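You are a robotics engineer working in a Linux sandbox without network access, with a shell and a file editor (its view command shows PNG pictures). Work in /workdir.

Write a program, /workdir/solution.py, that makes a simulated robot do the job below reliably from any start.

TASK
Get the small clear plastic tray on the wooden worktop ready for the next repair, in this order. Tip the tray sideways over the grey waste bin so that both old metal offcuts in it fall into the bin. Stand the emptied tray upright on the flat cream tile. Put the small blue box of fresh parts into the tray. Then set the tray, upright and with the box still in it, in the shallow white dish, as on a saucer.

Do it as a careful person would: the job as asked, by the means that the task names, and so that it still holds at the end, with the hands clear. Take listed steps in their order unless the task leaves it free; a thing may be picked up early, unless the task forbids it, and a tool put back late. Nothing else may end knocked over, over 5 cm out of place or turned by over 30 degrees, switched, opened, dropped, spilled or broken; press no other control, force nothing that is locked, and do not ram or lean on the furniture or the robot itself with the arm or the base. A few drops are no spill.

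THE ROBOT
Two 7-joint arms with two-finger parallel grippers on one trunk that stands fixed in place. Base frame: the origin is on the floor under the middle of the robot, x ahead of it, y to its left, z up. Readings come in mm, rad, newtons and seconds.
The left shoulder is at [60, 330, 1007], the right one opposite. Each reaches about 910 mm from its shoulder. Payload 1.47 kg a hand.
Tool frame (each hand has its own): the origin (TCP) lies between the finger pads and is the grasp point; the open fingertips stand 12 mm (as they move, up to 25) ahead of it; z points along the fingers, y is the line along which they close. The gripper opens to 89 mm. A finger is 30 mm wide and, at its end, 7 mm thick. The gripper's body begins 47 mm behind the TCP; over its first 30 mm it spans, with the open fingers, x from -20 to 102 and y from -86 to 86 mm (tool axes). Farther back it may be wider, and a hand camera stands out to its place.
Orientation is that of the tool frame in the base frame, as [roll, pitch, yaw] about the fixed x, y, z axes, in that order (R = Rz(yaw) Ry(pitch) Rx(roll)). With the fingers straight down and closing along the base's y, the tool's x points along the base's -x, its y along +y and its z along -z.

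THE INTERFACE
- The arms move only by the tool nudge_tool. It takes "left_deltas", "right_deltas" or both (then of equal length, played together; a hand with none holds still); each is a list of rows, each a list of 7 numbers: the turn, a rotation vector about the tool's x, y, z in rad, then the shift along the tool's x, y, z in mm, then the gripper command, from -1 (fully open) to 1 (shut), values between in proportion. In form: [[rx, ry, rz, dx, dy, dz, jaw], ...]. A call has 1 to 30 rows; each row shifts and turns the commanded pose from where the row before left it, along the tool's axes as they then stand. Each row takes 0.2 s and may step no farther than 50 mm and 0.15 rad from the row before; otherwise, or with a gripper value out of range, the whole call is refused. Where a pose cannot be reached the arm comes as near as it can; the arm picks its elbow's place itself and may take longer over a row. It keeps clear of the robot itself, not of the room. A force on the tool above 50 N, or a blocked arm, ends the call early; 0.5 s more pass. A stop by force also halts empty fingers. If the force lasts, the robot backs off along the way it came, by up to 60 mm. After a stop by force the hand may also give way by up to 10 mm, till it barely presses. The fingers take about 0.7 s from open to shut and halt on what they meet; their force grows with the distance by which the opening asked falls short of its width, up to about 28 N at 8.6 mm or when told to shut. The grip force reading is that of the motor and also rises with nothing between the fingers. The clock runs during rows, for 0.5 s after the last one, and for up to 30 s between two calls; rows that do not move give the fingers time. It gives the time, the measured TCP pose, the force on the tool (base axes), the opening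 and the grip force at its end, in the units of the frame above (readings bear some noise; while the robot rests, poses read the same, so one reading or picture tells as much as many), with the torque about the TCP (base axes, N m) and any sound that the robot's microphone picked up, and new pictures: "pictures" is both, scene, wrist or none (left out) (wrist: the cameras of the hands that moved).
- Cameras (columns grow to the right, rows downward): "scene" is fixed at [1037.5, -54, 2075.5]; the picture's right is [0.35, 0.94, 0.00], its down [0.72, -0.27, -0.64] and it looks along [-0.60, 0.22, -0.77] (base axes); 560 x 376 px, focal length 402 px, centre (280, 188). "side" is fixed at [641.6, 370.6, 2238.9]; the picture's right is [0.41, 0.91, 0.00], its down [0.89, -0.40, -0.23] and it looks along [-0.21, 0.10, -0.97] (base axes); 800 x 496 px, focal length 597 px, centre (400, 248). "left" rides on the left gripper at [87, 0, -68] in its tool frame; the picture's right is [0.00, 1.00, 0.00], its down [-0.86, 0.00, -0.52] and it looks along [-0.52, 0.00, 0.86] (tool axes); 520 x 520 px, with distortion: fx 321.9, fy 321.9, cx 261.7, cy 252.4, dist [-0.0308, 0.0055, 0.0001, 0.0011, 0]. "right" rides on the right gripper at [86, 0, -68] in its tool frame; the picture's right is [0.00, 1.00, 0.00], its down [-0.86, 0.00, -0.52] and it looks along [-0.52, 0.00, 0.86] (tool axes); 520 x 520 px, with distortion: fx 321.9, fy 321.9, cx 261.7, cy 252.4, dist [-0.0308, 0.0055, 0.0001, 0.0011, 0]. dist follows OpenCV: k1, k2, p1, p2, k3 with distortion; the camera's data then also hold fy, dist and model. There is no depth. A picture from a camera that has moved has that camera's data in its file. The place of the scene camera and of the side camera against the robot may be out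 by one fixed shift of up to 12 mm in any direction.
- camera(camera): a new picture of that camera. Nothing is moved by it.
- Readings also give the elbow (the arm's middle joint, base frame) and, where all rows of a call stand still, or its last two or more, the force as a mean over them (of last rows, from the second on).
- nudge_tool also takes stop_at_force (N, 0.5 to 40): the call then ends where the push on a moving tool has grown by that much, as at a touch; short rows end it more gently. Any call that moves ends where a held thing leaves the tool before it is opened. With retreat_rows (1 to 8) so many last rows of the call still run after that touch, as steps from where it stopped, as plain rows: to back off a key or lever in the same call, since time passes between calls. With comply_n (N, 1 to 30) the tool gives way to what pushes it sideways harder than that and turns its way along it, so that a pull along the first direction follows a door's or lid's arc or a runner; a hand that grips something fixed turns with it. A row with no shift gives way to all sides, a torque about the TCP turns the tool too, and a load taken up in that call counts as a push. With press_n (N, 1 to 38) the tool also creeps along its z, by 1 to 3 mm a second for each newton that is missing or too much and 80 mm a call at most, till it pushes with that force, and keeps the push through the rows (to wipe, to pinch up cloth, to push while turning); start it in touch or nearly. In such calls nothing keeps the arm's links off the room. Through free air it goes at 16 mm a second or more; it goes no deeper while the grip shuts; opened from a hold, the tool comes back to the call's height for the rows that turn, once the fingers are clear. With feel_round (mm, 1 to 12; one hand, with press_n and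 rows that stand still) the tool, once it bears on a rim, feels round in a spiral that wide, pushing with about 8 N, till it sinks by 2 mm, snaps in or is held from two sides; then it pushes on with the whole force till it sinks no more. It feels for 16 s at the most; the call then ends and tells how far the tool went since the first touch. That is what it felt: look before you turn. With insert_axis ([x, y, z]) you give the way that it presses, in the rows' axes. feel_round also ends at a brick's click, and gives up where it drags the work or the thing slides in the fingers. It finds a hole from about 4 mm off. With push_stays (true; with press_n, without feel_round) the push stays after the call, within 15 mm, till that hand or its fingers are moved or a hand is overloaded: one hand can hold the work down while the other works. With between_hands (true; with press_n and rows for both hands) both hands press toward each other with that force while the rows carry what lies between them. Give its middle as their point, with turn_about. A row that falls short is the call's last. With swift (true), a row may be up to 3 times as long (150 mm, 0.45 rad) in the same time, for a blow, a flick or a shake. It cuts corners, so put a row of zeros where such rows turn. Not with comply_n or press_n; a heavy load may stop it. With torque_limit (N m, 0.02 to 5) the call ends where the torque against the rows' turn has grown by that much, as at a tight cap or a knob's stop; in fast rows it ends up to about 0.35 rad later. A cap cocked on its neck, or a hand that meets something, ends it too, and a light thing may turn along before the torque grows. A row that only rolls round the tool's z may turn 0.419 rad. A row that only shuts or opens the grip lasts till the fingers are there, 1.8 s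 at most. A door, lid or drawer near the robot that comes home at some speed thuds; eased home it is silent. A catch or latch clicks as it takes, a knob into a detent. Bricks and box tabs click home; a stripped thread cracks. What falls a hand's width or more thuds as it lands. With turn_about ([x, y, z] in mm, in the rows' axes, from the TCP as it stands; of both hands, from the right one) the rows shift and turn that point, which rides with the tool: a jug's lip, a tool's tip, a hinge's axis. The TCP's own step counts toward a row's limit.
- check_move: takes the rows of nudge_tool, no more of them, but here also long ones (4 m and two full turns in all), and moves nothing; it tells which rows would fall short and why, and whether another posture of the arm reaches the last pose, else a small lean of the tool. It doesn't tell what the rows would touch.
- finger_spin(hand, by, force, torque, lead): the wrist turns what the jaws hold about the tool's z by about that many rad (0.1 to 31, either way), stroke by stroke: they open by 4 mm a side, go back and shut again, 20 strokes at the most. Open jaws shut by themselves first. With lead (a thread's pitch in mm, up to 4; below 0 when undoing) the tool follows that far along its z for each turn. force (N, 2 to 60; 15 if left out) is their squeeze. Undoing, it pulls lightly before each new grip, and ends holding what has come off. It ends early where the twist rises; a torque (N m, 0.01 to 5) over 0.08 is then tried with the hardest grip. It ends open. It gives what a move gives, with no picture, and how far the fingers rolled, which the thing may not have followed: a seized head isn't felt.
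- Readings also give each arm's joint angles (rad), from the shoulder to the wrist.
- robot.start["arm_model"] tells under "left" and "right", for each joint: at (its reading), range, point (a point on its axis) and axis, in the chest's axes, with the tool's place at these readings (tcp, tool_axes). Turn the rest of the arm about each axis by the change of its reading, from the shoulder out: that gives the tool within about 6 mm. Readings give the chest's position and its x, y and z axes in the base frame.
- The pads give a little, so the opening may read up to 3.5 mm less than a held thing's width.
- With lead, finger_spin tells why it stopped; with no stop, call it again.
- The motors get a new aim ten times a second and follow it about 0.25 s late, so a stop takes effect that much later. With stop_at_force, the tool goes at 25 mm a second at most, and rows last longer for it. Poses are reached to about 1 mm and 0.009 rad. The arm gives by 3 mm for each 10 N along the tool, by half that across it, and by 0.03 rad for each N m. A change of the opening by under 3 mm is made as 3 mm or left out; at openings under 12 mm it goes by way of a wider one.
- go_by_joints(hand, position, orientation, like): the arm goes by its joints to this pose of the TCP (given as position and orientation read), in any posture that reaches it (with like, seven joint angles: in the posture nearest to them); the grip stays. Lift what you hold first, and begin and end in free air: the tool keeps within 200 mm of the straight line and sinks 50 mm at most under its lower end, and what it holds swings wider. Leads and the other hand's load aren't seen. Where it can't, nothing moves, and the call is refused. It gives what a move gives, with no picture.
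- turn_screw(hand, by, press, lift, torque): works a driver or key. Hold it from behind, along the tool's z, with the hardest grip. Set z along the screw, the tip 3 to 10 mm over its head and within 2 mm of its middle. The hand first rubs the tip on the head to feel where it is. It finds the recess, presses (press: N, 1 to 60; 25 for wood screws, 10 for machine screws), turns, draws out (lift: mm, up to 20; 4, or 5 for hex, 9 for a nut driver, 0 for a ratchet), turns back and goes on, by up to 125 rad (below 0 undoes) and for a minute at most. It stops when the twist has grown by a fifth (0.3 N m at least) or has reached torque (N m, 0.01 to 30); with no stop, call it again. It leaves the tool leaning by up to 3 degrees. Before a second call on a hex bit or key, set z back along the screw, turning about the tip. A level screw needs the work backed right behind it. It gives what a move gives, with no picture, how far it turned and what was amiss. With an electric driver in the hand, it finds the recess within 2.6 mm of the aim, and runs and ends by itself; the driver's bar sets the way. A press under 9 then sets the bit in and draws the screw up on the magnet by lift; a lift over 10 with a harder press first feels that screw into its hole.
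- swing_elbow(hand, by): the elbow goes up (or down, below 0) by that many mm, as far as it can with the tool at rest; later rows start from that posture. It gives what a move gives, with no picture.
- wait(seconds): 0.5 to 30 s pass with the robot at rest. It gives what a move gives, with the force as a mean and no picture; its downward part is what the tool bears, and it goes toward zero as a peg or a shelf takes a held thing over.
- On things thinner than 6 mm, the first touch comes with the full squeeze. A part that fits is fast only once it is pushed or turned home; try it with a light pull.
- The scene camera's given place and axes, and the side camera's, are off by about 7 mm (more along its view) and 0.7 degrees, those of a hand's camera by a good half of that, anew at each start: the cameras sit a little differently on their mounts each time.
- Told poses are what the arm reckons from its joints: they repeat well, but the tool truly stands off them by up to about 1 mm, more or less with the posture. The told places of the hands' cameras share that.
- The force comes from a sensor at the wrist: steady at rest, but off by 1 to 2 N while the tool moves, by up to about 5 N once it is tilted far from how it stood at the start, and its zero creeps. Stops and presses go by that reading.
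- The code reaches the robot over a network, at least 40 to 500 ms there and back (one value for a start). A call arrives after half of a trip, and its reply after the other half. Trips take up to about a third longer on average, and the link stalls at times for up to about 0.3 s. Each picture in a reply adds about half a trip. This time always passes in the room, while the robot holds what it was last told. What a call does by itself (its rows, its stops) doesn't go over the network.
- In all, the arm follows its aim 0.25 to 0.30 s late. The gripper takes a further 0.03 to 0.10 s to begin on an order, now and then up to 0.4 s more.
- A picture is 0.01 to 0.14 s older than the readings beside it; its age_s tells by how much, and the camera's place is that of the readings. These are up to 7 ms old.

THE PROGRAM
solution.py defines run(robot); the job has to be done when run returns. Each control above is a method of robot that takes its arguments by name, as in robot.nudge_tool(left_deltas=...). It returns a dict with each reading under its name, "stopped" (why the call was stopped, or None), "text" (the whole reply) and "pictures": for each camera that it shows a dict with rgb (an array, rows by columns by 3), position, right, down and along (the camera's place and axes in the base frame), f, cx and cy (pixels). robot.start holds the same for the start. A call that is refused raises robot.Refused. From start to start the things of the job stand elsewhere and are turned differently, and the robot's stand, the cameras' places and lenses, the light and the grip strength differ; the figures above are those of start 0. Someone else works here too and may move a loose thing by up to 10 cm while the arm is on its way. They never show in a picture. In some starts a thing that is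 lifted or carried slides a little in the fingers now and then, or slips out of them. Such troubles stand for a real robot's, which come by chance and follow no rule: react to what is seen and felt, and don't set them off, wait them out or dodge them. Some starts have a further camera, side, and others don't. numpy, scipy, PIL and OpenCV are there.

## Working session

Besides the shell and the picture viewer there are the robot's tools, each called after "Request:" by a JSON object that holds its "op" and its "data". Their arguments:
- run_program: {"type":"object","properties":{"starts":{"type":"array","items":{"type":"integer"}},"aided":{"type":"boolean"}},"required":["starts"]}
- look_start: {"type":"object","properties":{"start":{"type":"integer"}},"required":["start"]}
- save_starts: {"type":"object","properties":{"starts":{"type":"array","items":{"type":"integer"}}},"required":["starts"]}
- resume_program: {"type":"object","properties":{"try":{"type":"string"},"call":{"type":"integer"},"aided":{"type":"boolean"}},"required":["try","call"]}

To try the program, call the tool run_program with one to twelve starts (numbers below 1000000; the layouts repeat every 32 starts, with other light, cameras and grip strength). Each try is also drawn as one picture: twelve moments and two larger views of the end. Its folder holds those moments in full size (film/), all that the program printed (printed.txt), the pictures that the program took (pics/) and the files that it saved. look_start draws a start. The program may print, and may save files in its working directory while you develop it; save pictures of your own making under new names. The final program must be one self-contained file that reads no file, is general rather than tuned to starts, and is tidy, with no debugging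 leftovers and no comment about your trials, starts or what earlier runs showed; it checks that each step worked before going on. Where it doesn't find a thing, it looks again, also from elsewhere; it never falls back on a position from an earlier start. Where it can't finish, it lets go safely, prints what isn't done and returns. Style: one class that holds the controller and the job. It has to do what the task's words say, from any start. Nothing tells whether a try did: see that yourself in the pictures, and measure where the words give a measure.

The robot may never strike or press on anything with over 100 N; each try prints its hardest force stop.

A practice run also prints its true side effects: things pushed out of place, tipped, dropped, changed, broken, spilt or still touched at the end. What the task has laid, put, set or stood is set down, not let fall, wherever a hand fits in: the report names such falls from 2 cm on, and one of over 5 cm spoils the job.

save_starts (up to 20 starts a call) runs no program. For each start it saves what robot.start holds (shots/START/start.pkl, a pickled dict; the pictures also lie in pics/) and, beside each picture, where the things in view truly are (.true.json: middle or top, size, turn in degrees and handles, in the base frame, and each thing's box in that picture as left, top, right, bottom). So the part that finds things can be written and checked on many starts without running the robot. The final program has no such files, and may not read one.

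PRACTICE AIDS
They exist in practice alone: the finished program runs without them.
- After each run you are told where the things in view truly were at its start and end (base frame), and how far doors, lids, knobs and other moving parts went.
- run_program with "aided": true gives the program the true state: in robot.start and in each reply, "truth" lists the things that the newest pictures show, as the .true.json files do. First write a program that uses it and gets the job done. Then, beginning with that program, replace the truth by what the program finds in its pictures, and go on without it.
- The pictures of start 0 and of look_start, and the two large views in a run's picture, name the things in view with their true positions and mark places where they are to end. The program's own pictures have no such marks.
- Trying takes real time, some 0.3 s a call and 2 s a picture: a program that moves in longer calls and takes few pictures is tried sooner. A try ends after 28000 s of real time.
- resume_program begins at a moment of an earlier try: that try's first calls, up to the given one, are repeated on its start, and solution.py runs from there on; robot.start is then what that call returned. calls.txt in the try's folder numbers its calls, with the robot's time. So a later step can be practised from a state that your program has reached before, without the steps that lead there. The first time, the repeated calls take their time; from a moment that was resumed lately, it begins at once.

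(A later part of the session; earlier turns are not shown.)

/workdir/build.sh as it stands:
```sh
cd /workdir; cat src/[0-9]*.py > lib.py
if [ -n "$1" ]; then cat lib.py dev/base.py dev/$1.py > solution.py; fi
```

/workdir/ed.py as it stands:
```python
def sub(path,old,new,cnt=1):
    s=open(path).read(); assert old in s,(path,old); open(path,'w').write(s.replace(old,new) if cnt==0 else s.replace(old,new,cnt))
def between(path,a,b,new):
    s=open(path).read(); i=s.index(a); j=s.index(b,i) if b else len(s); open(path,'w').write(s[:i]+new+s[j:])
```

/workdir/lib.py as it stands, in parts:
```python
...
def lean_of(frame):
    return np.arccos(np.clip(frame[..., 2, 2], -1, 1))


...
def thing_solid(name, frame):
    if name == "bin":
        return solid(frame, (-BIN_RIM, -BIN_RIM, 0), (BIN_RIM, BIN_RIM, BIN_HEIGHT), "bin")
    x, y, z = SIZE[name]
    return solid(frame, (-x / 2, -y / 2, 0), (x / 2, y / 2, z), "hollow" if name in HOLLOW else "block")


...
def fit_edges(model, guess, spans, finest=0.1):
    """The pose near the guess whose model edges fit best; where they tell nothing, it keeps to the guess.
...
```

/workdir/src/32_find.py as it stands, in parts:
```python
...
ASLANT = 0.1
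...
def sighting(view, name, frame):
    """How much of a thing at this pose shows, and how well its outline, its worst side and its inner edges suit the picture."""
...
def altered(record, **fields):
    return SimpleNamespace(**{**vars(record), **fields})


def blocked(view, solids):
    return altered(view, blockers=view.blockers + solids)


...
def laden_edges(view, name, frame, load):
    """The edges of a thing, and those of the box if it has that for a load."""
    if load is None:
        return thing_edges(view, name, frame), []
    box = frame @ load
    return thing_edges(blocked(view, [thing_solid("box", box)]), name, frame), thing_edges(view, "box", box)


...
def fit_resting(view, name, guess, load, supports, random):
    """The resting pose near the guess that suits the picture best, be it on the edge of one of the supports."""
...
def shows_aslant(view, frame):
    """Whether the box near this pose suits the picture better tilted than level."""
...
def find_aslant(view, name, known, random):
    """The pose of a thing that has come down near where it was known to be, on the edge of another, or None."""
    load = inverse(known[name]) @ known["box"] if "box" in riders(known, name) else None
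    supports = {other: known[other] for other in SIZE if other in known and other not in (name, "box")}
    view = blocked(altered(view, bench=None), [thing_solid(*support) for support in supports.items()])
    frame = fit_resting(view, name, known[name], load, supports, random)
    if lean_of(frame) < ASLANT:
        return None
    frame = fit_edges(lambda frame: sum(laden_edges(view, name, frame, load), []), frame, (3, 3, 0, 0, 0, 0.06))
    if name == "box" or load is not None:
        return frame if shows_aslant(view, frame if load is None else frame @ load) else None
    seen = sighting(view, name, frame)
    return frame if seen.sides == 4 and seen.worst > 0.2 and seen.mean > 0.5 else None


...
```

```bash
cd /workdir; cat src/55_look.py; cat t_aslant.py
```

```text
    # ------------------------------------------------------------------------------ looking

    def view(self, camera, picture=None):
        """A picture of that camera, new unless given, with the camera's place put right."""
        view = make_view(picture or self.call("camera", camera=camera)["pictures"][camera])
        view.bench = self.bench
        if camera in HANDS:
            tool, wide = self.tool(camera), self.held and self.held.width > 2 * WALL
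            view.camera = shifted(view.camera, tool[:3, :3] @ self.camera_shifts[camera])
            view.blockers = hand_solids(tool, self.gap(camera) + (9 if wide else 0))
        return view

    def survey(self):
        """Finds where the hands' cameras really sit, and the bench and the bin."""
        pictures = self.robot.start["pictures"]
        for hand, arm in self.arms.items():
            self.camera_shifts[hand] = camera_shift(make_view(pictures[hand]), self.tool(hand), self.gap(hand))
            arm.camera = shifted(arm.camera, self.camera_shifts[hand])
        self.overviews = [self.view(hand, pictures[hand]) for hand in HANDS]
        views = self.overviews + [self.view(camera, pictures[camera]) for camera in pictures if camera not in HANDS]
        self.bench = fit_bench(self.overviews, fit_bench(views, search_bench(views, self.random), 40), 25)
        self.things["bin"] = fit_bin(self.overviews, fit_bin(views, search_bin(views, self.bench), 30), 25)

    def look(self, hand, overview=False):
        """Takes a picture with the hand's camera and brings all that is known up to date."""
        view = self.view(hand)
        if overview:
            self.overviews.append(view)
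            view.bench = self.bench = fit_bench(self.overviews, self.bench, 10)
        if self.held:
            self.watch_held(view)
        view = blocked(view, furniture(self.bench, ("cabinet", "handles", "shelf"))
                       + arm_solids(self.arms[OTHER[hand]], self.joints(OTHER[hand])))
        box_moved = "box" in self.unchecked or "box" in self.missing() and "box" in self.last_seen
        for name in self.loose():
            if name in self.things:
                self.track(view, name)
        self.search_missing(view)
        if box_moved and self.taken_for_level(view):
            self.forget(host_of(self.things, "box") or "box")
            self.search_missing(view)
            if self.taken_for_level(view):
                self.unchecked.add("box")
        if "box" in self.things and not self.held:
            self.map_clutter(view)
        return view

    def loose(self):
        """The things that are not in a hand."""
        carried = (self.held.name, *riders(self.things, self.held.name)) if self.held else ()
        return [name for name in SIZE if name not in carried]

    def missing(self):
        return [name for name in self.loose() if name not in self.things]

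    def taken_for_level(self, view):
        """Whether the box is thought to stand level, while the picture shows that it or the tray does not."""
        box = self.things.get("box")
        return box is not None and "box" in self.loose() and lean_of(box) < ASLANT and shows_aslant(view, box)

    def view_of(self, view, name, host=None):
        """The view with all blanked out that could hide a thing or be taken for it."""
        below = (name, host, host_of(self.things, host))
        view = blocked(view, [thing_solid(other, frame) for other, frame in self.things.items() if other not in below])
        return view_for_tray(view, host, self.things[host]) if host and name == "tray" else view

    def track(self, view, name):
        """Refines where a thing stands as far as the picture shows it, or forgets it if it has gone."""
        frame, host = self.things[name], bearer_of(self.things, name)
        away = length(frame[:3, 3] - view.camera[:3, 3])
        seen = fit_thing(self.view_of(view, name, host), name, frame, 7)
        if away > 480 or seen.share < 0.2 or not seen.sides:
            return
        if seen.mean > ON_HOST[name] if host else seen.worst > 0.3:
            self.things = after(self.things, name, partway(frame, seen.frame, max(ramp(away, 420, 220), 0.15)))
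            if seen.sides >= 3:
                self.unchecked.discard(name)
        elif seen.share > 0.3 and (host or seen.mean < 0.45):
            self.forget(name)
        elif not riders(self.things, name):
            self.search(view, name)

    def search_missing(self, view):
        missing = []
        while missing != self.missing():
            missing = self.missing()
            for name in missing:
                self.search(view, name)

    def search(self, view, name):
        """Looks for a thing on the edge of another, then on what may bear it, and then on the worktop."""
        found = None
        if name in HOSTS and name in self.last_seen and not self.held:
            known = {other: frame for other, (frame, _) in self.last_seen.items()}
            found = find_aslant(view, name, {**known, **self.things}, self.random)
        for host in HOSTS.get(name, ()):
            if found is None and host in self.things and host in self.loose() and name in self.last_seen:
                found = find_on_host(self.view_of(view, name, host), name, host, self.things[host] @ seat(host))
        if found is None:
            mistakable = name != "box" and set(self.missing()) - {name, "box"}
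            found = find_on_worktop(self.view_of(view, name), name, 4 if mistakable else 3)
        if found is not None:
            self.things = stacked({**self.things, name: found})
            self.unchecked.discard(name)

    def forget(self, name):
        for gone in (name, *riders(self.things, name)):
            self.last_seen[gone] = self.things.pop(gone), 120

    def map_clutter(self, view):
        """Notes where other things than those of the job lie on the worktop."""
        known = [thing_solid(name, frame) for name, frame in self.things.items()]
        cells = transform(self.bench, grid(*WORK_CELLS, [FLOOR / 2])).reshape(*map(len, WORK_CELLS), 3)
        self.votes = np.clip(self.votes + clutter_votes(blocked(view, known)), -1, 1.5) * (distance(known, cells) > CELL)
        self.clutter = clutter_solids(self.bench, self.votes > 0)

    def size_up(self):
        """Measures the grip while the gripped thing still stands, and how a fit of its free pose errs."""
        held = self.held
        view, pushed = self.view(held.hand), inverse(held.origin) @ self.tool(held.hand) @ inverse(held.grip)
        frame = held.origin @ upright(pushed[:3, 3] * (1, 1, 0), yaw_of(pushed))
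        self.things, host = after(self.things, held.name, frame), bearer_of(self.things, held.name)
        if held.load is not None:
            self.things["box"] = fit_thing(view, "box", self.things["box"], 4).frame
        plain = self.view_of(view, held.name, host)
        frame = fit_twisted(plain, frame) if held.name == "box" else fit_thing(plain, held.name, frame, 3).frame
        self.things[held.name], held.grip = frame, inverse(frame) @ self.tool(held.hand)
        if held.load is not None:
            held.load = inverse(frame) @ self.things["box"]
        held.bias = inverse(frame) @ fit_held(view, held, frame, -np.inf).frame

    def watch_held(self, view):
        """Follows how the held thing slides in the fingers, and the box in the held tray."""
        held, tool, gap = self.held, self.tool(self.held.hand), self.gap(self.held.hand)
        guess = tool @ inverse(held.grip) @ held.bias
        if held.name == "box" and abs(gap - held.gap) > 1.5:
            guess, held.gap, held.width = fit_twisted(view, guess), gap, max(gap, SIZE["box"][0])
        shown = fit_held(view, held, guess)
        held.swung = shown.merit < LEAST_MERIT
        if not held.swung:
            frame = shown.frame @ inverse(held.bias)
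            self.things[held.name], held.grip, held.load = frame, inverse(frame) @ tool, shown.load
            if held.load is not None:
                self.things["box"] = frame @ held.load

    def look_around(self):
        """Looks from one place after another until every thing is found, and seen where it was set down."""
        points = transform(self.bench, grid(np.arange(10, 900, 25), np.arange(10, 560, 25), [10]))
        unseen = np.ones(len(points))
        for _ in range(10):
            wanted = self.unchecked.union(self.missing())
            if not wanted:
                return
            weights, options = np.zeros(len(points)), []
            for name in wanted:
                frame, spread = self.last_seen.get(name, (self.bench @ pose(WORK_MIDDLE), 250))
                weights += unseen / (1 + (length(points[:, :2] - frame[:2, 3]) / spread) ** 6)
            for hand, arm in self.arms.items():
                world = self.world(hand, self.things, least=20.0)
                world.low.append(solid(self.bench, (0, 0, 0), (1500, 620, 70)))
                plans = plan_look(arm, world, points, weights * (distance(world.tall, points) > 5), self.random)
                options += [(cost, hand, choose(plans, 0)) for cost in plans["cost"]]
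            if options:
                _, hand, plan = min(options, key=lambda option: option[0])
                self.rest(OTHER[hand])
                self.set_gap(hand, GAP_OPEN)
                if self.go_to_posture(hand, plan["joints"]):
                    self.look(hand, overview=True)
                    unseen[plan["shown"]] *= 0.1
        if self.missing():
            raise RuntimeError("not found: " + ", ".join(self.missing()))

    def peek(self, name):
        """Moves the held thing about so that the camera can look past it for a missing thing."""
        points = self.last_seen[name][0][:3, 3] * (1, 1, 0) + grid(*[np.linspace(-120, 120, 9)] * 2, [WORKTOP_Z + 10])
        unseen = np.ones(len(points))
        for _ in range(6):
            if name in self.things or not self.held:
                return
            held, arm = self.held, self.arms[self.held.hand]
            plans = repeat(self.standing(held.hand, held.grip, held.width), 200)
            goals = turned(plans["tool"], np.outer(self.random.uniform(-0.6, 0.6, 200), UP))
            goals = shifted(goals, self.random.uniform((-130, -130, 0), (130, 130, 0), (200, 3)))
            goals[:, 2, 3] = WORKTOP_Z + self.random.uniform(120, 260, 200)
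            plans = follow(arm, self.world(held.hand, self.things, held.name), plans, goals, held.name)
            if count(plans):
                shown = in_sight_past(arm, plans["tool"], points, plans["grip"], held.name)
                best = (shown @ unseen - 3 * plans["cost"]).argmax()
                unseen[shown[best]] *= 0.3
                self.convey([plans["tool"][best]])

    def stands(self, name, planned):
        """Whether the thing is still about where it was when a move was planned."""
        return name in self.things and near(self.things[name], planned, 15, 0.25)
from t_look import *
from multiprocessing import Pool
def one(r):
    rows=[]; rel=None; former={}; k=0; lastheld=None; rnd=np.random.default_rng(0)
    for p in pics(r):
        if p.held: lastheld=p.held; k=0; rel=None; former.update(p.things); continue
        if lastheld is None or lastheld.name=='dish' or k>=(4 if r[:3] in('023','024') else 2): continue
        n=lastheld.name
        if rel is None:
            if n not in p.things: continue
            former.update(p.things); rel=dict(former)
        k+=1
        if n not in p.true: continue
        v=view_of(p); v.bench=p.bench; v=blocked(v,furniture(p.bench,('cabinet','handles','shelf')))
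        F=find_aslant(v,n,rel,rnd); a=n=='box' or 'box' in riders(rel,n); a=a and shows_aslant(v,rel['box'])
        rows.append((p.true[n].tilt>5,F is not None or a,f"{r[:3]}_{r[9:]}:{p.i} {n} {a} "+('-' if F is None else f"{((F@pose((0,0,SIZE[n][2]/2)))[:3,3]-p.true[n].centre).round()}")))
    return rows
if __name__=='__main__':
    R=sum(Pool(2).map(one,runs(*sys.argv[1:])),[])
    print(*[r[2] for r in R if r[0]],sep='; '); N=[r for r in R if not r[0]]; print('seated',len(N),'called perched',[r[2] for r in N if r[1]])
```

```bash
cd /workdir; cat src/60_run.py src/40_steps.py; cat dev/sab.py; cat t_look.py
```

```text
    # ----------------------------------------------------------------------------- handling

    def pick_up(self, way):
        """Aims at the thing, looking twice more on the way, and grips it."""
        hand, name, reach = way.hand, way.step.name, way.reach
        planned = self.things[name]
        self.rest(OTHER[hand])
        self.set_gap(hand, reach["gap"])
        if not self.go_to_posture(hand, reach["joints"]):
            return
        for _ in range(2):
            self.look(hand)
            if not self.stands(name, planned):
                return
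            grasp = self.things[name] @ reach["open"]
            above = shifted(grasp, ABOVE * UP)
            if not self.can_follow(hand, [above, grasp]) or self.move(hand, [above], 20):
                return
        self.settle(hand, above)
        if self.move(hand, [grasp], 5, stop_at_force=6):
            return
        self.set_gap(hand, 0)
        if self.gap(hand) < 1.5 or not -5.5 < self.gap(hand) - reach["width"] < (22 if name == "box" else 4):
            self.set_gap(hand, reach["gap"])
            return
        load = inverse(self.things["tray"]) @ self.things["box"] if "box" in riders(self.things, name) else None
        self.held = SimpleNamespace(hand=hand, name=name, grip=reach["grip"], load=load, gap=self.gap(hand),
                                    width=max(reach["width"], self.gap(hand)), origin=self.things[name])
        self.size_up()

    def carry(self, goals, step=42.0, **options):
        """Moves the held thing. Tells whether it got there, still between the fingers."""
        if not self.held:
            return False
        stopped = self.move(self.held.hand, goals, step, **options)
        self.things = after(self.things, self.held.name, self.tool(self.held.hand) @ inverse(self.held.grip))
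        if self.gap(self.held.hand) < self.held.gap / 2 or "left the tool" in (stopped or ""):
            self.lose()
        return bool(self.held) and not stopped

    def convey(self, goals):
        """Carries the held thing from pose to pose, with a look at it after each."""
        for goal in goals:
            if not (self.held and self.can_follow(self.held.hand, [goal]) and self.carry([goal])):
                return False
            self.inspect()
        return bool(self.held)

    def inspect(self):
        """Looks at the held thing, and puts it back if it has swung round in the fingers."""
        view = self.look(self.held.hand)
        if self.held.swung:
            self.let_go()
        return view

    def lose(self):
        """Notes that the thing has left the fingers, and opens them."""
        held, self.held = self.held, None
        self.forget(held.name)
        self.set_gap(held.hand, min(held.width + RELEASE, GAP_OPEN))

    def pour(self, plan):
        """Tips the tray over the bin and rights it, unless it has slid to the fingertips. Tells whether it is empty.

        It counts as empty when nothing shows in it, and both offcuts were heard to land or it was tipped twice.
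        """
        planned, stages = self.things["bin"], plan["pour"]
        if not (self.convey(plan["path"][1:3]) and self.stands("bin", planned) and grip_depth(self.held) > LAST_DEPTH):
            return False
        self.thuds = self.thuds if self.pours else 0
        self.pours += self.carry(stages[1:], 34)
        if self.carry(stages[2::-1], 44):
            self.emptied = self.pours >= 2 or self.pours == 1 and self.thuds >= 2
            self.check_empty(self.inspect())
        return self.emptied and bool(self.held)

    def check_empty(self, view):
        if self.emptied and self.pours < MOST_POURS and "tray" in self.things and not riders(self.things, "tray"):
            self.emptied = not shows_offcut(view, self.things["tray"])

    def set_down(self, step, plan):
        """Brings the held thing over its place, looking twice more, lowers it till it bears, and lets go."""
        held, planned = self.held, self.things.get(step.host)
        if not self.convey(plan["path"][-4:-2]):
            return
        for last in (False, True):
            if step.host and not self.stands(step.host, planned):
                return
            spot = spots_of(step, self.things)[plan["spot"]][0]
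            ends = shifted(spot @ held.grip, np.outer(np.arange(DROPS[-1] + 3), UP))
            world = self.world(held.hand, self.things, held.name)
            drop = np.argmax(np.minimum(room_to_open(world, ends, np.full(len(ends), held.width)), 21))
            above = shifted(ends[0], step.lift * UP)
            if not self.can_follow(held.hand, [above, ends[drop]]) or not (last or self.convey([above])):
                return
        self.settle(held.hand, above)
        lowest = ends[drop] if drop > 3 else shifted(ends[0], -4 * UP)
        through = ((step.lift < 20 or self.carry([shifted(ends[0], 20 * UP)], 5, stop_at_force=5))
                   and self.carry([lowest], 2, stop_at_force=3))
        height = self.tool(held.hand)[2, 3]
        if self.held and height > ends[drop, 2, 3] + 7:
            self.carry([above], 10)
        elif self.held:
            # The press is taken off first, or the fingers would sink as they open.
            rise = (height - lowest[2, 3]) * through + max(ends[drop, 2, 3] - height, 0) * (drop > 0)
            if rise > 1:
                self.move(held.hand, [shifted(self.tool(held.hand), rise * UP)])
            self.release(spot)
            self.shifted.append(None if step.host else held.name)

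    def release(self, spot):
        """Opens the fingers on the thing at this spot, where it has yet to be seen."""
        held, self.held = self.held, None
        self.set_gap(held.hand, min(held.width + RELEASE, GAP_OPEN))
        self.things = after(self.things, held.name, spot)
        for name in (held.name, *riders(self.things, held.name)):
            self.unchecked.add(name)
            self.last_seen[name] = self.things[name], 60

    def finish_step(self, step, plan=None):
        """Does the rest of the step with the held thing, planning anew after each hitch."""
        for _ in range(6):
            to_pour = step.pour and not self.emptied
            if self.held and step.host in self.missing() and not to_pour:
                self.peek(step.host)
            if not self.held or step.host in self.missing() or to_pour and grip_depth(self.held) <= LAST_DEPTH:
                return
            plan = plan or self.plan_carry(step)
            if not plan:
                return
            if not to_pour or self.pour(plan):
                self.set_down(step, plan)
            plan = None

    def do_step(self, step):
        """Lifts the gripped thing and does the step with it; if it slides at once, it goes back for a new grip."""
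        held, lift = self.held, 1.5 * step.lift
        plan, depth = self.plan_carry(step, lift), grip_depth(held)
        if not plan:
            self.let_go()
        elif self.carry([shifted(self.tool(held.hand), lift * UP)], 15):
            self.inspect()
            if step.pour and grip_depth(held) < depth - 4:
                self.finish_step(make_step(held.name, None, [(held.origin, 0)]))
            else:
                self.finish_step(step, plan)
        if self.held:
            places = [(frame, 0) for frame in self.free_places(held.name)[:60]]
            self.finish_step(make_step(held.name, None, places + [(held.origin, 0)]))
        self.let_go()

    def let_go(self):
        """The last resort: feels its way back to where the held thing stood, and leaves it there."""
        held = self.held
        if not held:
            return
        down = held.origin @ held.grip
        if length((self.tool(held.hand) - down)[:2, 3]) > 15:
            plan = self.plan_carry(make_step(held.name, None, [(shifted(held.origin, 30 * UP), 0)]))
            self.carry(plan["path"][1:-1] if plan else [shifted(down, 70 * UP)], 10, stop_at_force=8)
        self.carry([down], 5, stop_at_force=4)
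        if self.held:
            self.release(held.origin)

    # ------------------------------------------------------------------------------ the whole

    def undone(self):
        boxed = lies_in(self.things, "box", "tray")
        done = {"tip the offcuts into the bin": self.emptied, "stand the tray on the tile": self.stood,
                "put the box into the tray": boxed,
                "set the tray in the dish": boxed and lies_in(self.things, "tray", "dish")}
        return [part for part in done if not done[part]]

    def work(self):
        self.survey()
        for _ in range(ROUNDS):
            self.look_around()
            self.stood |= self.emptied and lies_in(self.things, "tray", "tile")
            if not self.undone():
                return
            way = self.plan_next()
            if not way.hand:
                self.forget(way.step.name)
                continue
            self.pick_up(way)
            if self.held:
                self.do_step(way.step)
            self.back_off(way.hand)
            self.check_empty(self.look(way.hand))

    def run(self):
        try:
            self.work()
            for hand in HANDS:
                self.rest(hand)
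        except (RuntimeError, self.robot.Refused) as trouble:
            print("Stopped:", trouble)
            self.let_go()
        if self.undone():
            print("Not done:", "; ".join(self.undone()))
        elif self.unchecked:
            print("All is set down, but not seen to stand right:", ", ".join(sorted(self.unchecked)))
        else:
            print("The job is done.")


def run(robot):
    TrayJob(robot).run()

# ------------------------------------------------------------------------------------- steps

HOSTS = {"tray": ("tile", "dish"), "box": ("tray",)}
SQUARE = ((0.0,),)
ASKEW = ((0.0,), (-0.2, 0.2), (-0.4, 0.4, -0.6, 0.6, np.pi / 4))
EASY, HARD, HOPELESS = 5.0, 9.0, 30.0
# A hold that reaches no deeper than this below the tray's rim is too weak to tip it by.
LAST_DEPTH = 5.0
ROUNDS, MOST_POURS = 16, 4
# How far the dish may be moved and turned to make room for the hand.
DISH_SHIFT = (38, np.radians(22))
TILE_YAWS = np.arange(12) * np.pi / 6
BOX_OFFSETS = (-10, 0, 10)


def seat(name):
    """Where in its own frame a thing bears another."""
    return pose((FLOOR if name in HOLLOW else SIZE[name][2]) * UP)


def lies_in(things, name, host):
    """Whether the one thing stands in or on the other."""
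    if name not in things or host not in things:
        return False
    x, y, z = (inverse(things[host] @ seat(host)) @ things[name])[:3, 3]
    return abs(x) < SIZE[host][0] / 2 and abs(y) < SIZE[host][1] / 2 and abs(z) < 2


def host_of(things, name):
    return next((host for host in HOSTS.get(name, ()) if lies_in(things, name, host)), None)


def bearer_of(things, name):
    """What a thing stands in or on, or else the nearest of its hosts if it lies aslant."""
    hosts = [host for host in HOSTS.get(name, ()) if host in things and lean_of(things[name]) > ASLANT]
    return host_of(things, name) or min(hosts, key=lambda host: length((things[host] - things[name])[:3, 3]), default=None)


def riders(things, name):
    """What stands on a thing, and what on that."""
    return [rider for other in HOSTS if host_of(things, other) == name for rider in (other, *riders(things, other))]


def stacked(things):
    """The things with each one that seems to stand within its host's footprint put onto that host."""
    for name, hosts in HOSTS.items():
        for host in hosts if name in things else ():
            raised = things[name] @ seat(host)
            if lies_in({**things, name: raised}, name, host):
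                things = after(things, name, raised)
    return things


def after(things, name, frame):
    """The things as they will stand when this one has gone there, with what it bears."""
    return {**things, name: frame, **{rider: frame @ inverse(things[name]) @ things[rider] for rider in riders(things, name)}}


def make_step(name, host, places, skews=SQUARE, pour=False):
    """A thing's move to one of several places, (pose, cost) each: on its host, or else in the base frame."""
    places = [place for place in places if place[1] < min(cost for _, cost in places) + HOPELESS / 2]
    least = min(cost for _, cost in places)
    return SimpleNamespace(name=name, host=host, places=[(frame, cost - least) for frame, cost in places],
                           skews=skews, pour=pour, lift=8.0 if name == "dish" else ABOVE)


def spots_of(step, things):
    base = things[step.host] @ seat(step.host) if step.host else np.eye(4)
    return [(base @ frame, cost) for frame, cost in step.places]


def tile_step(costs, **details):
    return make_step("tray", "tile", [(upright((0, 0, 0), yaw), cost) for yaw, cost in zip(TILE_YAWS, costs)], **details)


def box_step(costs):
    places = [(upright((x, 0, 0), turn * np.pi / 2), cost + abs(x) / 30) for x, cost in zip(BOX_OFFSETS, costs) for turn in range(4)]
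    return make_step("box", "tray", places, ASKEW)


def dish_step():
    places = [(upright((x, y, 0), yaw), abs(x) / 10 + abs(y)) for x, y in ((0, 0), (-5.5, 0), (5.5, 0), (0, -3), (0, 3))
              for yaw in (0, np.pi)]
    return make_step("tray", "dish", places)

class Sab(Real):
    """Lets each thing go once at a wrong place, to test the recovery."""
    todo={'tile':(0,42),'tray':(0,12),'dish':(0,14)}
    def set_down(self,step,plan):
        held=self.held; rnd=np.random.default_rng(int(self.robot.start['pictures']['left']['rgb'].sum())+len(self.todo))
        if step.host not in self.todo: return super().set_down(step,plan)
        if not self.convey(plan['path'][-4:-2]) or step.host not in self.things: return
        spot=spots_of(step,self.things)[plan['spot']][0]; H=self.things[step.host]
        for _ in range(30):
            off=H[:3,:3]@(np.array([*self.todo[step.host],0])*rnd.choice([-1,1])+rnd.normal(0,3,3)*(1,1,0))
            bad=turned(shifted(spot,off),rnd.normal(0,.12)*UP)@held.grip
            if self.can_follow(held.hand,[shifted(bad,42*UP),shifted(bad,18*UP)]): break
        else: return super().set_down(step,plan)
        self.todo={k:v for k,v in self.todo.items() if k!=step.host}
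        self.say('SABOTAGE',step.host,off.round()); self.carry([shifted(bad,42*UP)]); self.carry([shifted(bad,(2 if step.host=='tile' else 14)*UP)],3,stop_at_force=3)
        if self.held: self.release(spot)
    def look(self,hand,overview=False):
        v=super().look(hand,overview)
        t={NAMES[t['name']]:t['tilt'] for t in self.log[-1][2].get('truth',[]) if t['name'] in NAMES and t.get('tilt',0)>3 and NAMES[t['name']] in self.loose()}
        if t: self.say('  true tilt',t,'hosts',{n:host_of(self.things,n) for n in HOSTS if n in self.things},sorted(self.unchecked))
        return v
def run(robot): go(Sab,robot)
# t_look.py RUN:CALL[:name[:mm]] ...  pictures with what the program knew after the look
from t_data import *
from mont import mont
def state(run,i):
    log=pickle.load(open(f'/workdir/runs/{run}/log.pkl','rb')); p=[p for p in pics(run) if p.i<=i][-1]; i=p.i
    p.after=log[i][3].get('after') or dict(things=log[i+1][3]['things'],held=log[i+1][3]['held'],clutter=[],bench=p.bench); return p
def job_at(p,after=False):
    j=TrayJob(SimpleNamespace(start=p.start)); j.reading=p.reading; j.bench=p.after['bench']; j.things=dict(p.after['things'] if after else p.things)
    h=p.after['held'] if after else (p.held and vars(p.held)); j.held=h and SimpleNamespace(**h); j.camera_shifts[p.hand]=cal(p); j.clutter=p.after['clutter']
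    v=j.view(p.hand,p.pic); return j,v,blocked(v,furniture(j.bench,('cabinet','handles','shelf')))
if __name__=='__main__':
    ims=[]; px=440
    for a in sys.argv[1:]:
        a=a.split(':'); run=a[0].replace('_','_start'); p=state(run,int(a[1])); j,v0,v=job_at(p,True)
        T={**p.things,**j.things}
        if len(a)>2:
            F=T.get(a[2]); F=p.true[a[2]].frame if F is None else F
            im,M=zoom(p,v,F[:3,3]+9*UP,float(a[3]) if len(a)>3 else 75,px)
        else: M=np.array([[px/520,0,0],[0,px/520,0]]); im=cv2.resize(p.pic['rgb'],(px,px),interpolation=cv2.INTER_AREA)
        for n,F in T.items():
            if n=='bin': continue
            if len(a)>2 and n==a[2] or n not in j.loose():
                if n in j.loose(): draw_edges(im,M,thing_edges(j.view_of(v,n,host_of(T,n)),n,F))
                else: draw_edges(im,M,thing_edges(blocked(altered(v0,bench=None),[thing_solid('box',T['box'])] if n=='tray' and j.held.load is not None else []),n,F@(j.held.bias if n==j.held.name else np.eye(4))))
            elif (inverse(v.camera)@F)[2,3]>60: draw_box(im,M,v,F,SIZE[n],(255,0,255) if n in j.things else (255,0,0))
        for c in j.clutter:
            ij=np.argwhere(np.abs(c.field-2)<3); P=transform(j.bench,np.column_stack([ij*CELL,0*ij[:,0]]))
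            for q in (project(v,P)@M[:,:2].T+M[:,2]).round().astype(int).tolist(): cv2.circle(im,q,0,(0,255,255),-1)
        cv2.putText(im,':'.join(a),(3,15),0,.5,(255,0,255),1); ims.append(im)
    mont(ims,min(len(ims),4),'view/m.png')
```

```bash
cd /workdir; cat src/50_job.py; cat src/10_head.py
```

```text
# ----------------------------------------------------------------------------------- the job

class TrayJob:
    """Drives the robot through the job and keeps what it knows of the bench."""

    def __init__(self, robot):
        self.robot = robot
        self.reading = robot.start
        self.random = np.random.default_rng(0)
        self.arms = {hand: make_arm(robot.start, hand) for hand in HANDS}
        self.jaws = dict.fromkeys(HANDS, -1.0)
        self.camera_shifts = {}
        self.bench = None
        self.overviews = []
        self.things = {}
        self.votes = 0
        self.clutter = []
        self.last_seen = {}
        self.unchecked = set()
        self.held = None
        self.thuds = self.pours = 0
        self.emptied = self.stood = False
        self.shifted = []

    # ------------------------------------------------------------------------------- moving

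    def call(self, control, **arguments):
        reply = getattr(self.robot, control)(**arguments)
        if "left_position" in reply:
            self.reading = reply
        self.thuds += (reply.get("heard") or "").count("thud")
        return reply

    def tool(self, hand):
        return tool_pose(self.reading, hand)

    def joints(self, hand):
        return np.array(self.reading[hand + "_joint angles"])

    def gap(self, hand):
        return self.reading[hand + "_finger_gap"]

    def move(self, hand, goals, step=30.0, **options):
        """Goes straight from pose to pose, at most so many mm a row. Tells why it was stopped, if it was."""
        rows = [[*row, self.jaws[hand]] for row in rows_through(self.tool(hand), goals, step).tolist()]
        for first in range(0, len(rows), 30):
            stopped = self.call("nudge_tool", **{hand + "_deltas": rows[first:first + 30]}, **options)["stopped"]
            if stopped:
                return stopped
        return None

    def settle(self, hand, goal):
        """Moves the short way to the pose and takes up what is left of the arm's lag."""
        for _ in range(3):
            shift, turn = difference(self.tool(hand), goal)
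            if length(shift) < 0.8 and length(turn) < 0.012 or self.move(hand, [goal], 20):
                return

    def set_gap(self, hand, gap):
        self.jaws[hand] = float(np.clip(1 - 2 * gap / GAP_OPEN, -1, 1))
        self.call("nudge_tool", **{hand + "_deltas": [[0, 0, 0, 0, 0, 0, self.jaws[hand]]] * 2})

    def go_to_posture(self, hand, goal):
        """Brings the empty hand to a posture by its joints, round all that is in the way."""
        arm = self.arms[hand]
        for _ in range(4):
            if same_posture(arm, self.joints(hand), goal):
                return True
            start = self.joints(hand)
            route = plan_route(arm, self.world(hand, self.things), start, goal, self.gap(hand), self.random)
            try:
                for first, last in zip([start, *route], route) if route else ():
                    parts = int(np.ceil(np.abs((last - first) * (1, 1, 1, 1, 0.7, 0.7, 0.5)).max() / 0.5))
                    for posture in np.linspace(first, last, parts + 1)[1:]:
                        tool = link_poses(arm, posture[None])[0, 6] @ arm.tool
                        angles = Rotation.from_matrix(tool[:3, :3]).as_euler("xyz")
                        self.call("go_by_joints", hand=hand, position=tool[:3, 3].tolist(),
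                                  orientation=angles.tolist(), like=posture.tolist())
                        arm.visited.append(posture)
            except self.robot.Refused:
                continue
        return same_posture(arm, self.joints(hand), goal)

    def rest(self, hand):
        if not self.go_to_posture(hand, self.arms[hand].rest):
            raise RuntimeError(f"the {hand} arm finds no way back to its rest")

    def back_off(self, hand):
        """Lifts the empty hand out from among the things and draws it back as far as there is room."""
        if self.tool(hand)[2, 3] < WORKTOP_Z + 75:
            self.move(hand, [shifted(self.tool(hand), ABOVE * UP)], 10)
        for back in (110, 60, 20):
            goal = drawn_back(self.tool(hand), back)
            if goal[2, 3] < WORKTOP_Z + 220 and self.can_follow(hand, [goal]):
                self.move(hand, [goal])
                return

    # ----------------------------------------------------------------------------- planning

    def world(self, hand, things, carried=None, least=10.0):
        """What one arm has to keep clear of: the tall things widely, the low ones narrowly."""
        other = self.arms[OTHER[hand]]
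        tall = furniture(self.bench, [name for name in FURNITURE if name != "worktop"]) + [thing_solid("bin", things["bin"])]
        tall += arm_solids(other, other.rest) + [solid(np.eye(4), *part) for part in STAND]
        gone = (carried, *riders(things, carried)) if carried else ()
        low = furniture(shifted(self.bench, -SKIM * UP), ["worktop"])
        low += [thing_solid(name, shifted(things[name], -SKIM * UP * (name == "tile")))
                for name in SIZE if name in things and name not in gone]
        return SimpleNamespace(tall=tall, low=low + self.clutter, least=least, bench=self.bench)

    def standing(self, hand, grip, width):
        """The one plan that stands where the arm is now."""
        tool = self.tool(hand)
        fields = {"joints": self.joints(hand), "tool": tool, "path": tool[None], "grip": grip, "gap": width,
                  "width": width, "cost": 0.0, "worst": 0.0, "origin": 0}
        return {key: np.array([value]) for key, value in fields.items()}

    def can_follow(self, hand, goals):
        grip, held = (self.held.grip, self.held.name) if self.held else (np.eye(4), None)
        plans, world = self.standing(hand, grip, self.gap(hand)), self.world(hand, self.things, held, 2.0)
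        for goal in goals:
            plans = follow(self.arms[hand], world, plans, goal, held)
        return count(plans) > 0

    def plan_step(self, step, things, least=10.0):
        """The cheapest way for either hand to do the step, with the least cost for each of its places."""
        spots = spots_of(step, things)
        best = SimpleNamespace(step=step, hand=None, cost=HOPELESS, costs=np.full(len(spots), HOPELESS))
        for skews, (hand, arm) in itertools.product(step.skews, self.arms.items()):
            if best.cost < EASY and skews[0]:
                break
            world = self.world(hand, things, step.name, least)
            grips = skewed(grips_for(step.name, step.pour), skews)
            grips = choose(grips, np.isin(grips["kind"], plan_ends(arm, world, grips, spots)["kind"]))
            reaches = plan_reach(arm, self.world(hand, things, None, least), grips, things[step.name], self.random)
            plans = plan_lift(arm, world, reaches, step)
            if step.pour:
                plans = cheapest(plan_pour(arm, world, plans, things["bin"], self.random, 600), 20, "origin", 1)
            plans = plan_set_down(arm, world, plans, step, spots, self.random, 200)
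            np.minimum.at(best.costs, plans["spot"], plans["cost"])
            if count(plans) and plans["cost"][0] < best.cost:
                best.hand, best.cost, best.reach = hand, plans["cost"][0], choose(reaches, plans["origin"][0])
        return best

    def dish_costs(self, things):
        """What it will cost to bring the tray into the dish from each of its places on the tile."""
        costs = HOPELESS
        for yaw in (0, np.pi):
            tray = things["dish"] @ upright((0, 0, FLOOR + 9), yaw) @ pose((4, 0, 0))
            done = {**things, "tray": tray, "box": tray @ pose((max(BOX_OFFSETS), 0, FLOOR))}
            costs = np.minimum(costs, self.plan_step(tile_step(0 * TILE_YAWS), done).costs)
        return np.minimum(costs, np.roll(costs, len(costs) // 2))

    def free_places(self, name):
        """Poses near a thing at which it would stand on the worktop clear of all else."""
        frame, (x, y, _) = self.things[name], SIZE[name]
        reach, turn = DISH_SHIFT if name == "dish" else (250, np.pi)
        offsets = self.random.uniform(-1, 1, (400, 3)) * (reach, reach, turn)
        offsets = offsets[length(offsets[:, :2]) < reach]
        frames = upright((offsets + frame[:3, 3]) * (1, 1, 0) + WORKTOP_Z * UP, yaw_of(frame) + offsets[:, 2])
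        feet = transform(frames, grid(np.linspace(-x, x, 7) / 2, np.linspace(-y, y, 5) / 2, [8]))
        world = self.world(HANDS[0], self.things, name)
        clear = distance(world.tall + world.low[1:], feet).min(1) > 3 + reach / 20
        return frames[clear & (distance(furniture(self.bench, ["cupboard"]), feet - 200 * UP).max(1) < -10)]

    def plan_shift(self, name, rate):
        """A way to move a thing to a free place where rate(things) is low. Its cost includes that rate."""
        good = []
        for _ in range(4):
            frames = self.free_places(name)[:60]
            places = [(frame, 0) for frame in frames]
            costs = self.plan_step(make_step(name, None, places, skews=ASKEW), self.things).costs if places else []
            for index in np.argsort(costs):
                if costs[index] < HOPELESS and sum(cost < EASY for _, cost in good) < 4:
                    good.append((frames[index], rate(after(self.things, name, frames[index]))))
            if sum(cost < HARD for _, cost in good) >= 2:
                break
        good = [place for place in good if place[1] < HOPELESS]
        if not good:
            return SimpleNamespace(hand=None, cost=HOPELESS)
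        way = self.plan_step(make_step(name, None, good, skews=ASKEW), self.things)
        way.cost += min(cost for _, cost in good)
        return way

    def plan_eased(self, step):
        """The way to do the step or, where that is hard, a way to move its thing to a handier place first."""
        way = self.plan_step(step, self.things)
        for _ in range(3):
            if way.cost > HARD:
                way = min(way, self.plan_step(step, self.things), key=lambda way: way.cost)
        if way.cost > (2 * HARD if self.shifted[-1:] == [step.name] else HARD):
            shift = self.plan_shift(step.name, lambda things: self.plan_step(step, things).cost)
            if shift.cost + 1 < way.cost:
                return shift
        return way if way.hand else self.plan_step(step, self.things, 4.0)

    def plan_next(self):
        """The next thing to move, and how."""
        things = self.things
        if not self.emptied or not self.stood or not (lies_in(things, "tray", "tile") or lies_in(things, "box", "tray")):
            costs = self.dish_costs(things)
            return self.plan_dish_shift(costs.min(), lambda things: self.dish_costs(things).min()) or self.plan_eased(
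                tile_step(costs + 2 * np.abs(np.sin(TILE_YAWS)), pour=not self.emptied))
        if not lies_in(things, "box", "tray"):
            boxed = [{**things, "box": things["tray"] @ pose((x, 0, FLOOR))} for x in BOX_OFFSETS]
            return self.plan_eased(box_step([self.plan_step(dish_step(), things).cost for things in boxed]))
        way = self.plan_eased(dish_step())
        return self.plan_dish_shift(way.cost - EASY, lambda things: self.plan_step(dish_step(), things).cost) or way

    def plan_dish_shift(self, cost, rate):
        """A way to draw the dish a little out of a corner where it is hard to reach, if that helps."""
        if cost > EASY and "dish" not in self.shifted:
            shift = self.plan_shift("dish", rate)
            if shift.cost + 1 < cost:
                return shift
        return None

    def plan_carry(self, step, lift=0.0):
        """A way to do the rest of the step with what the hand holds, once it has risen so far, or None."""
        held, arm = self.held, self.arms[self.held.hand]
        for least, budget in ((10.0, 400), (10.0, 1500), (4.0, 1500)):
            world = self.world(held.hand, self.things, held.name, least)
            plans = self.standing(held.hand, held.grip, held.width)
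            plans["tool"] = shifted(plans["tool"], lift * UP)
            plans["joints"], _ = solve_joints(arm, plans["tool"], plans["joints"], 6)
            if step.pour and not self.emptied:
                plans = cheapest(plan_pour(arm, world, plans, self.things["bin"], self.random, budget), 20)
            plans = plan_set_down(arm, world, plans, step, spots_of(step, self.things), self.random, budget)
            if count(plans):
                return choose(plans, 0)
        return None
"""Empty the parts tray into the bin, stand it on the tile, put the box in it and set it in the dish.

Lengths are in mm and angles in rad. A pose is a 4 x 4 matrix. A thing's own frame lies in the
middle of its foot, with x along its longer side and z upward.
"""
import itertools
from types import SimpleNamespace

import cv2
import numpy as np
from scipy.spatial.transform import Rotation

HANDS = ("left", "right")
OTHER = {"left": "right", "right": "left"}
UP = np.array([0.0, 0.0, 1.0])

# The things of the job: outer sizes, and the wall, floor and corner radius of the two that are hollow.
SIZE = {"dish": (110, 80, 16), "tile": (100, 76, 12), "tray": (85, 60, 18), "box": (47, 47, 34)}
HOLLOW = ("tray", "dish")
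WALL, FLOOR, CORNER = 3.0, 4.0, 6.0
# Heights are known better than places, so the fingers may pass this much nearer to a level surface.
SKIM = 1.5
BIN_HEIGHT, BIN_FOOT, BIN_RIM = 270.0, 95.0, 120.0

# The workbench, as lower and upper corners in its own frame: from the front corner of the
# worktop, x along the front edge and y toward the wall.
WORKTOP_Z = 895.0
WORK_MIDDLE = np.array([420.0, 180.0, 0.0])
FURNITURE = {
    "worktop": ((0, 0, -30), (1500, 620, 0)),
    "cupboard": ((0, 0, -895), (1500, 620, -30)),
    "wall": ((-1500, 620, -895), (1500, 700, 1500)),
    "shelf": ((0, 360, 400), (1500, 620, 427)),
    "stock": ((180, 385, 427), (1500, 620, 485)),
    "cabinet": ((581, 117, 0), (1090, 300, 230)),
    "handles": ((612, 85, 0), (1060, 117, 205)),
}
# Other things on the worktop are mapped in cells of this size, and taken to be this high.
CELL, CLUTTER_HEIGHT = 4, 26.0
# The robot's own plate, mast and head, in the base frame.
STAND = (((-130, -450, 600), (150, 450, 750)), ((-100, -40, 750), (-20, 40, 1480)), ((-140, -90, 1450), (60, 90, 1700)))


# ---------------------------------------------------------------------------------- geometry

def pose(position=(0, 0, 0), turn=(0, 0, 0)):
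    """Poses from positions and rotation vectors; both may be stacked."""
    position, turn = np.broadcast_arrays(np.asarray(position, float), np.asarray(turn, float))
    result = np.zeros(position.shape[:-1] + (4, 4))
    turns = Rotation.from_rotvec(turn.reshape(-1, 3).copy()).as_matrix()
    result[..., :3, :3] = turns.reshape(position.shape + (3,))
    result[..., :3, 3] = position
    result[..., 3, 3] = 1
    return result


def upright(position, yaw):
    return pose(position, np.multiply.outer(yaw, UP))


def inverse(frame):
    return np.linalg.inv(frame)


def transform(frame, points):
    return np.asarray(points, float) @ np.swapaxes(frame[..., :3, :3], -1, -2) + frame[..., None, :3, 3]


def shifted(frame, offset):
    return pose(offset) @ frame


def turned(frame, turn):
    """The pose turned about its own origin by a rotation vector in base axes."""
    result = pose(turn=turn) @ frame
    result[..., :3, 3] = frame[..., :3, 3]
    return result


def yaw_of(frame):
    return np.arctan2(frame[..., 1, 0], frame[..., 0, 0])


def lean_of(frame):
    return np.arccos(np.clip(frame[..., 2, 2], -1, 1))


def wrap(angle, period=2 * np.pi):
    return (angle + period / 2) % period - period / 2


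def length(vectors):
    return np.linalg.norm(vectors, axis=-1)


def difference(start, end):
    """The shift and the rotation vector, in base axes, that lead from one pose to another."""
    turn = end[..., :3, :3] @ np.swapaxes(start[..., :3, :3], -1, -2)
    vector = Rotation.from_matrix(turn.reshape(-1, 3, 3)).as_rotvec().reshape(turn.shape[:-1])
    return end[..., :3, 3] - start[..., :3, 3], vector


def partway(start, end, share):
    shift, turn = difference(start, end)
    return shifted(turned(start, share * turn), share * shift)


def near(first, second, shift, turn):
    offset, vector = difference(first, second)
    return length(offset) < shift and length(vector) < turn


def grid(*axes):
    return np.stack(np.meshgrid(*axes, indexing="ij"), -1).reshape(-1, len(axes))


def solid(frame, low, high, kind="block"):
    """A block, an open-topped block ("hollow") or the bin's cone ("bin"), between two corners."""
    low, high = np.asarray(low, float), np.asarray(high, float)
    centre = frame @ pose((low + high) / 2)
    return SimpleNamespace(frame=centre, back=inverse(centre), half=(high - low) / 2, kind=kind)


def thing_solid(name, frame):
    if name == "bin":
        return solid(frame, (-BIN_RIM, -BIN_RIM, 0), (BIN_RIM, BIN_RIM, BIN_HEIGHT), "bin")
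    x, y, z = SIZE[name]
    return solid(frame, (-x / 2, -y / 2, 0), (x / 2, y / 2, z), "hollow" if name in HOLLOW else "block")


def distance(solids, points):
    """The distance of each point from the nearest solid; negative within one."""
    flat = np.ascontiguousarray(np.reshape(points, (-1, 3)).T, np.float32)
    nearest = np.full(flat.shape[1], 1e4, np.float32)
    for body in solids:
        back, half = body.back.astype(np.float32), body.half.astype(np.float32)
        local = back[:3, :3] @ flat + back[:3, 3:]
        beyond = np.abs(local) - half[:, None]
        if body.kind == "map":
            cells = np.clip(local[:2] / CELL + 0.5, 0, np.array(body.field.shape)[:, None] - 1).astype(int)
            beyond = np.stack([body.field[cells[0], cells[1]], beyond[2]])
        if body.kind == "bin":
            flare = np.clip(local[2] / half[2] + 1, 0, 2) * (BIN_RIM - BIN_FOOT) / 2
            beyond = np.stack([np.abs(np.hypot(local[0], local[1]) - BIN_FOOT - flare + 5) - 5, beyond[2]])
        gap = np.sqrt((np.maximum(beyond, 0) ** 2).sum(0)) + np.minimum(beyond.max(0), 0)
        if body.kind == "hollow":
            above_floor = local[2] + half[2] - FLOOR + SKIM
            from_wall = np.hypot(np.maximum(-beyond[:2].max(0) - WALL, 0), np.maximum(beyond[2], 0))
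            inside = beyond[:2].max(0) < -WALL
            gap = np.where(inside, np.minimum(above_floor, from_wall), gap)
        np.minimum(nearest, gap, out=nearest)
    return nearest.reshape(np.shape(points)[:-1])


def entry(low, high, start, rays):
    """How far along each ray it enters the block between two corners; infinite where it misses."""
    enter, leave = 0, np.inf
    for axis in range(3):
        rate = 1 / (rays[..., axis] + 1e-9)
        first, second = (low[axis] - start[..., axis]) * rate, (high[axis] - start[..., axis]) * rate
        enter, leave = np.maximum(enter, np.minimum(first, second)), np.minimum(leave, np.maximum(first, second))
    return np.where(enter < leave, enter, np.inf)


def hidden(solids, eye, points):
    """Which points a solid hides from the eye."""
    result = np.zeros(np.shape(points)[:-1], bool)
    for body in solids:
        start = transform(body.back, [eye])[0]
        rays = transform(body.back, points) - start
        if body.kind == "bin":
            for share in np.linspace(0, 1, 12):
                along = ((2 * share - 1) * body.half[2] - start[2]) / (rays[..., 2] + 1e-9)
                radius = length(start[:2] + along[..., None] * rays[..., :2])
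                result |= (radius < BIN_FOOT + share * (BIN_RIM - BIN_FOOT) + 5) & (along > 0) & (along < 0.99)
        else:
            result |= entry(-body.half, body.half, start, rays) < 1 - 2 / length(rays)
    return result
```

```bash
cd /workdir; export OMP_NUM_THREADS=1 OPENBLAS_NUM_THREADS=1; python - <<'E'
from ed import sub
sub('src/32_find.py','''    view = blocked(altered(view, bench=None), [thing_solid(*support) for support in supports.items()])
    frame = fit_resting(view, name, known[name], load, supports, random)
    if lean_of(frame) < ASLANT:
        return None
    frame = fit_edges(lambda frame: sum(laden_edges(view, name, frame, load), []), frame, (3, 3, 0, 0, 0, 0.06))
    if name == "box" or load is not None:
        return frame if shows_aslant(view, frame if load is None else frame @ load) else None
    seen = sighting(view, name, frame)
    return frame if seen.sides == 4 and seen.worst > 0.2 and seen.mean > 0.5 else None
''','''    with_box = name == "box" or load is not None
    if with_box and not shows_aslant(view, known["box"]):
        return None
    view = blocked(altered(view, bench=None), [thing_solid(*support) for support in supports.items()])
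    frame = fit_resting(view, name, known[name], load, supports, random)
    frame = fit_edges(lambda frame: sum(laden_edges(view, name, frame, load), []), frame, (3, 3, 0, 0, 0, 0.06))
    seen = sighting(view, name, frame)
    shown = with_box or seen.sides == 4 and seen.worst > 0.2 and seen.mean > 0.5
    return frame if shown and lean_of(frame) > ASLANT else None
''')
E
sh build.sh; time python t_aslant.py 023 024 022 021 018
```

```text
018_32:176 tray False -; 018_32:179 tray False -; 023_48:61 tray False [0. 1. 1.]; 023_48:67 tray False [-1. -1.  1.]; 023_48:71 tray False -; 023_48:75 tray False [-3.  0.  1.]; 023_58:33 tray False [ 1. -1.  1.]; 023_58:38 tray False [ 1. -1.  1.]; 023_58:41 tray False [ 1. -1.  1.]; 023_58:45 tray False [ 1. -1.  1.]; 023_59:33 tray False [-0. -2.  1.]; 023_59:36 tray False [ 2. -4.  0.]; 023_59:39 tray False [ 1. -3. -0.]; 023_59:43 tray False [-0. -3.  0.]; 023_61:56 tray False [ 0.  1. -0.]; 023_61:61 tray False [ 0.  1. -0.]; 023_61:65 tray False [ 2.  2. -0.]; 023_61:69 tray False [0. 4. 0.]; 024_57:95 tray True [3. 4. 1.]; 024_59:87 tray True [2. 0. 0.]; 024_59:90 tray True [ 2. -1. -0.]; 024_59:95 tray True [ 1. -3. -0.]; 024_59:98 tray True [ 1. -2. -0.]; 024_60:65 box True [-0. -3.  0.]; 024_60:68 box True [-0. -2.  0.]; 024_60:70 box False -; 024_61:89 tray True [ 7. -1. -0.]; 024_61:93 tray True [ 5. -3. -0.]; 024_67:67 box True [-5.  2. -0.]; 024_67:72 box True [-1. -2. -1.]; 024_67:77 box True [-0.  1. -0.]; 024_67:79 box False -
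seated 234 called perched ['024_67:119 tray True -']
real	1m2.644s
user	1m56.749s
sys	0m4.535s
```

```bash
cd /workdir; cat lib.py dev/base.py dev/real.py dev/sab.py > solution.py; cat d.sh; cat dev/real.py | head -80
```

```text
# dev log without the quiet lines
for r in "$@"; do echo "== $r"; grep -vE 'the force on the tool changed|\] (pick_up|pour|set_down)$|dish cost .* None$|  pour c|heard: thud, thud$|   grip .* off \[ *-?[01]\.[0-9]* +-?[01]\.[0-9]* +-?[01]\.[0-9]* *\]' runs/$(echo $r | sed 's/_/_start/')/dev.txt | sed -E 's/ p\[.*F\[[^]]*\]//; s/found ([a-z]+) \[[^]]*\] y-?[0-9]+/+\1/g; s/  +/ /g' | grep -v 'look +dish; +tile; +tray; +box$' | cut -c1-150 | uniq | awk '/PLAN/{printf "%s %s%s%s%s%s%s | ",$1,$3,$4,$5,$6,$7,$8; next} {print}'; done
class Real(Dev):
    def truth(self):
        return truth_poses(self.log[-1][2].get('truth',[]))
    def look(self,hand,overview=False):
        before=dict(self.things); g=self.held and self.held.grip; t=time.process_time()
        view=super().look(hand,overview); tr=self.truth(); out=[]
        self.log[-1][3]['after']=dict(things=dict(self.things),held=dict(vars(self.held)) if self.held else None,clutter=self.clutter,bench=self.bench)
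        for n in SIZE:
            if n in before and n not in self.things: out.append(f'FORGOT {n}')
            elif n in self.things and n not in before: out.append(f'found {n} {short(self.things[n])}')
            elif n in self.things and n in self.loose() and not near(before[n],self.things[n],8,.15): out.append(f'JUMP {n} {short(before[n])} -> {short(self.things[n])}')
            if n in tr and n in self.things:
                e=(self.things[n]@pose((0,0,SIZE[n][2]/2))-tr[n]@pose((0,0,SIZE[n][2]/2)))[:3,3]; y=np.degrees(wrap(yaw_of(self.things[n])-yaw_of(tr[n]),np.pi/2 if n=='box' else np.pi))
                if length(e)>6 or abs(y)>4 and lean_of(self.things[n])<.3: out.append(f'ERR {n} {e.round(1)} {y:.0f}')
        if self.held and g is not None and not near(g,self.held.grip,2,.04):
            d=inverse(g)@self.held.grip; out.append(f'slid {self.held.name} {difference(g,self.held.grip)[0].round(1)} {np.degrees(length(difference(g,self.held.grip)[1])):.0f}deg depth {grip_depth(self.held):.1f}')
        if out: self.say('  look','; '.join(out))
        return view
    def check_empty(self,view):
        e=self.emptied; super().check_empty(view)
        if self.pours and not self.emptied: self.say('NOT EMPTY',e,self.thuds,self.pours)
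    def size_up(self):
        g=self.held.grip; super().size_up(); h=self.held
        self.say(f'  grip {h.name} gap {h.gap} off {difference(g,h.grip)[0].round(1)} {np.degrees(difference(g,h.grip)[1][2]):.0f} bias {h.bias[:3,3].round(1)} {np.degrees(lean_of(h.bias)):.0f} depth {grip_depth(h):.1f}')
def run(robot): go(Real,robot)
```

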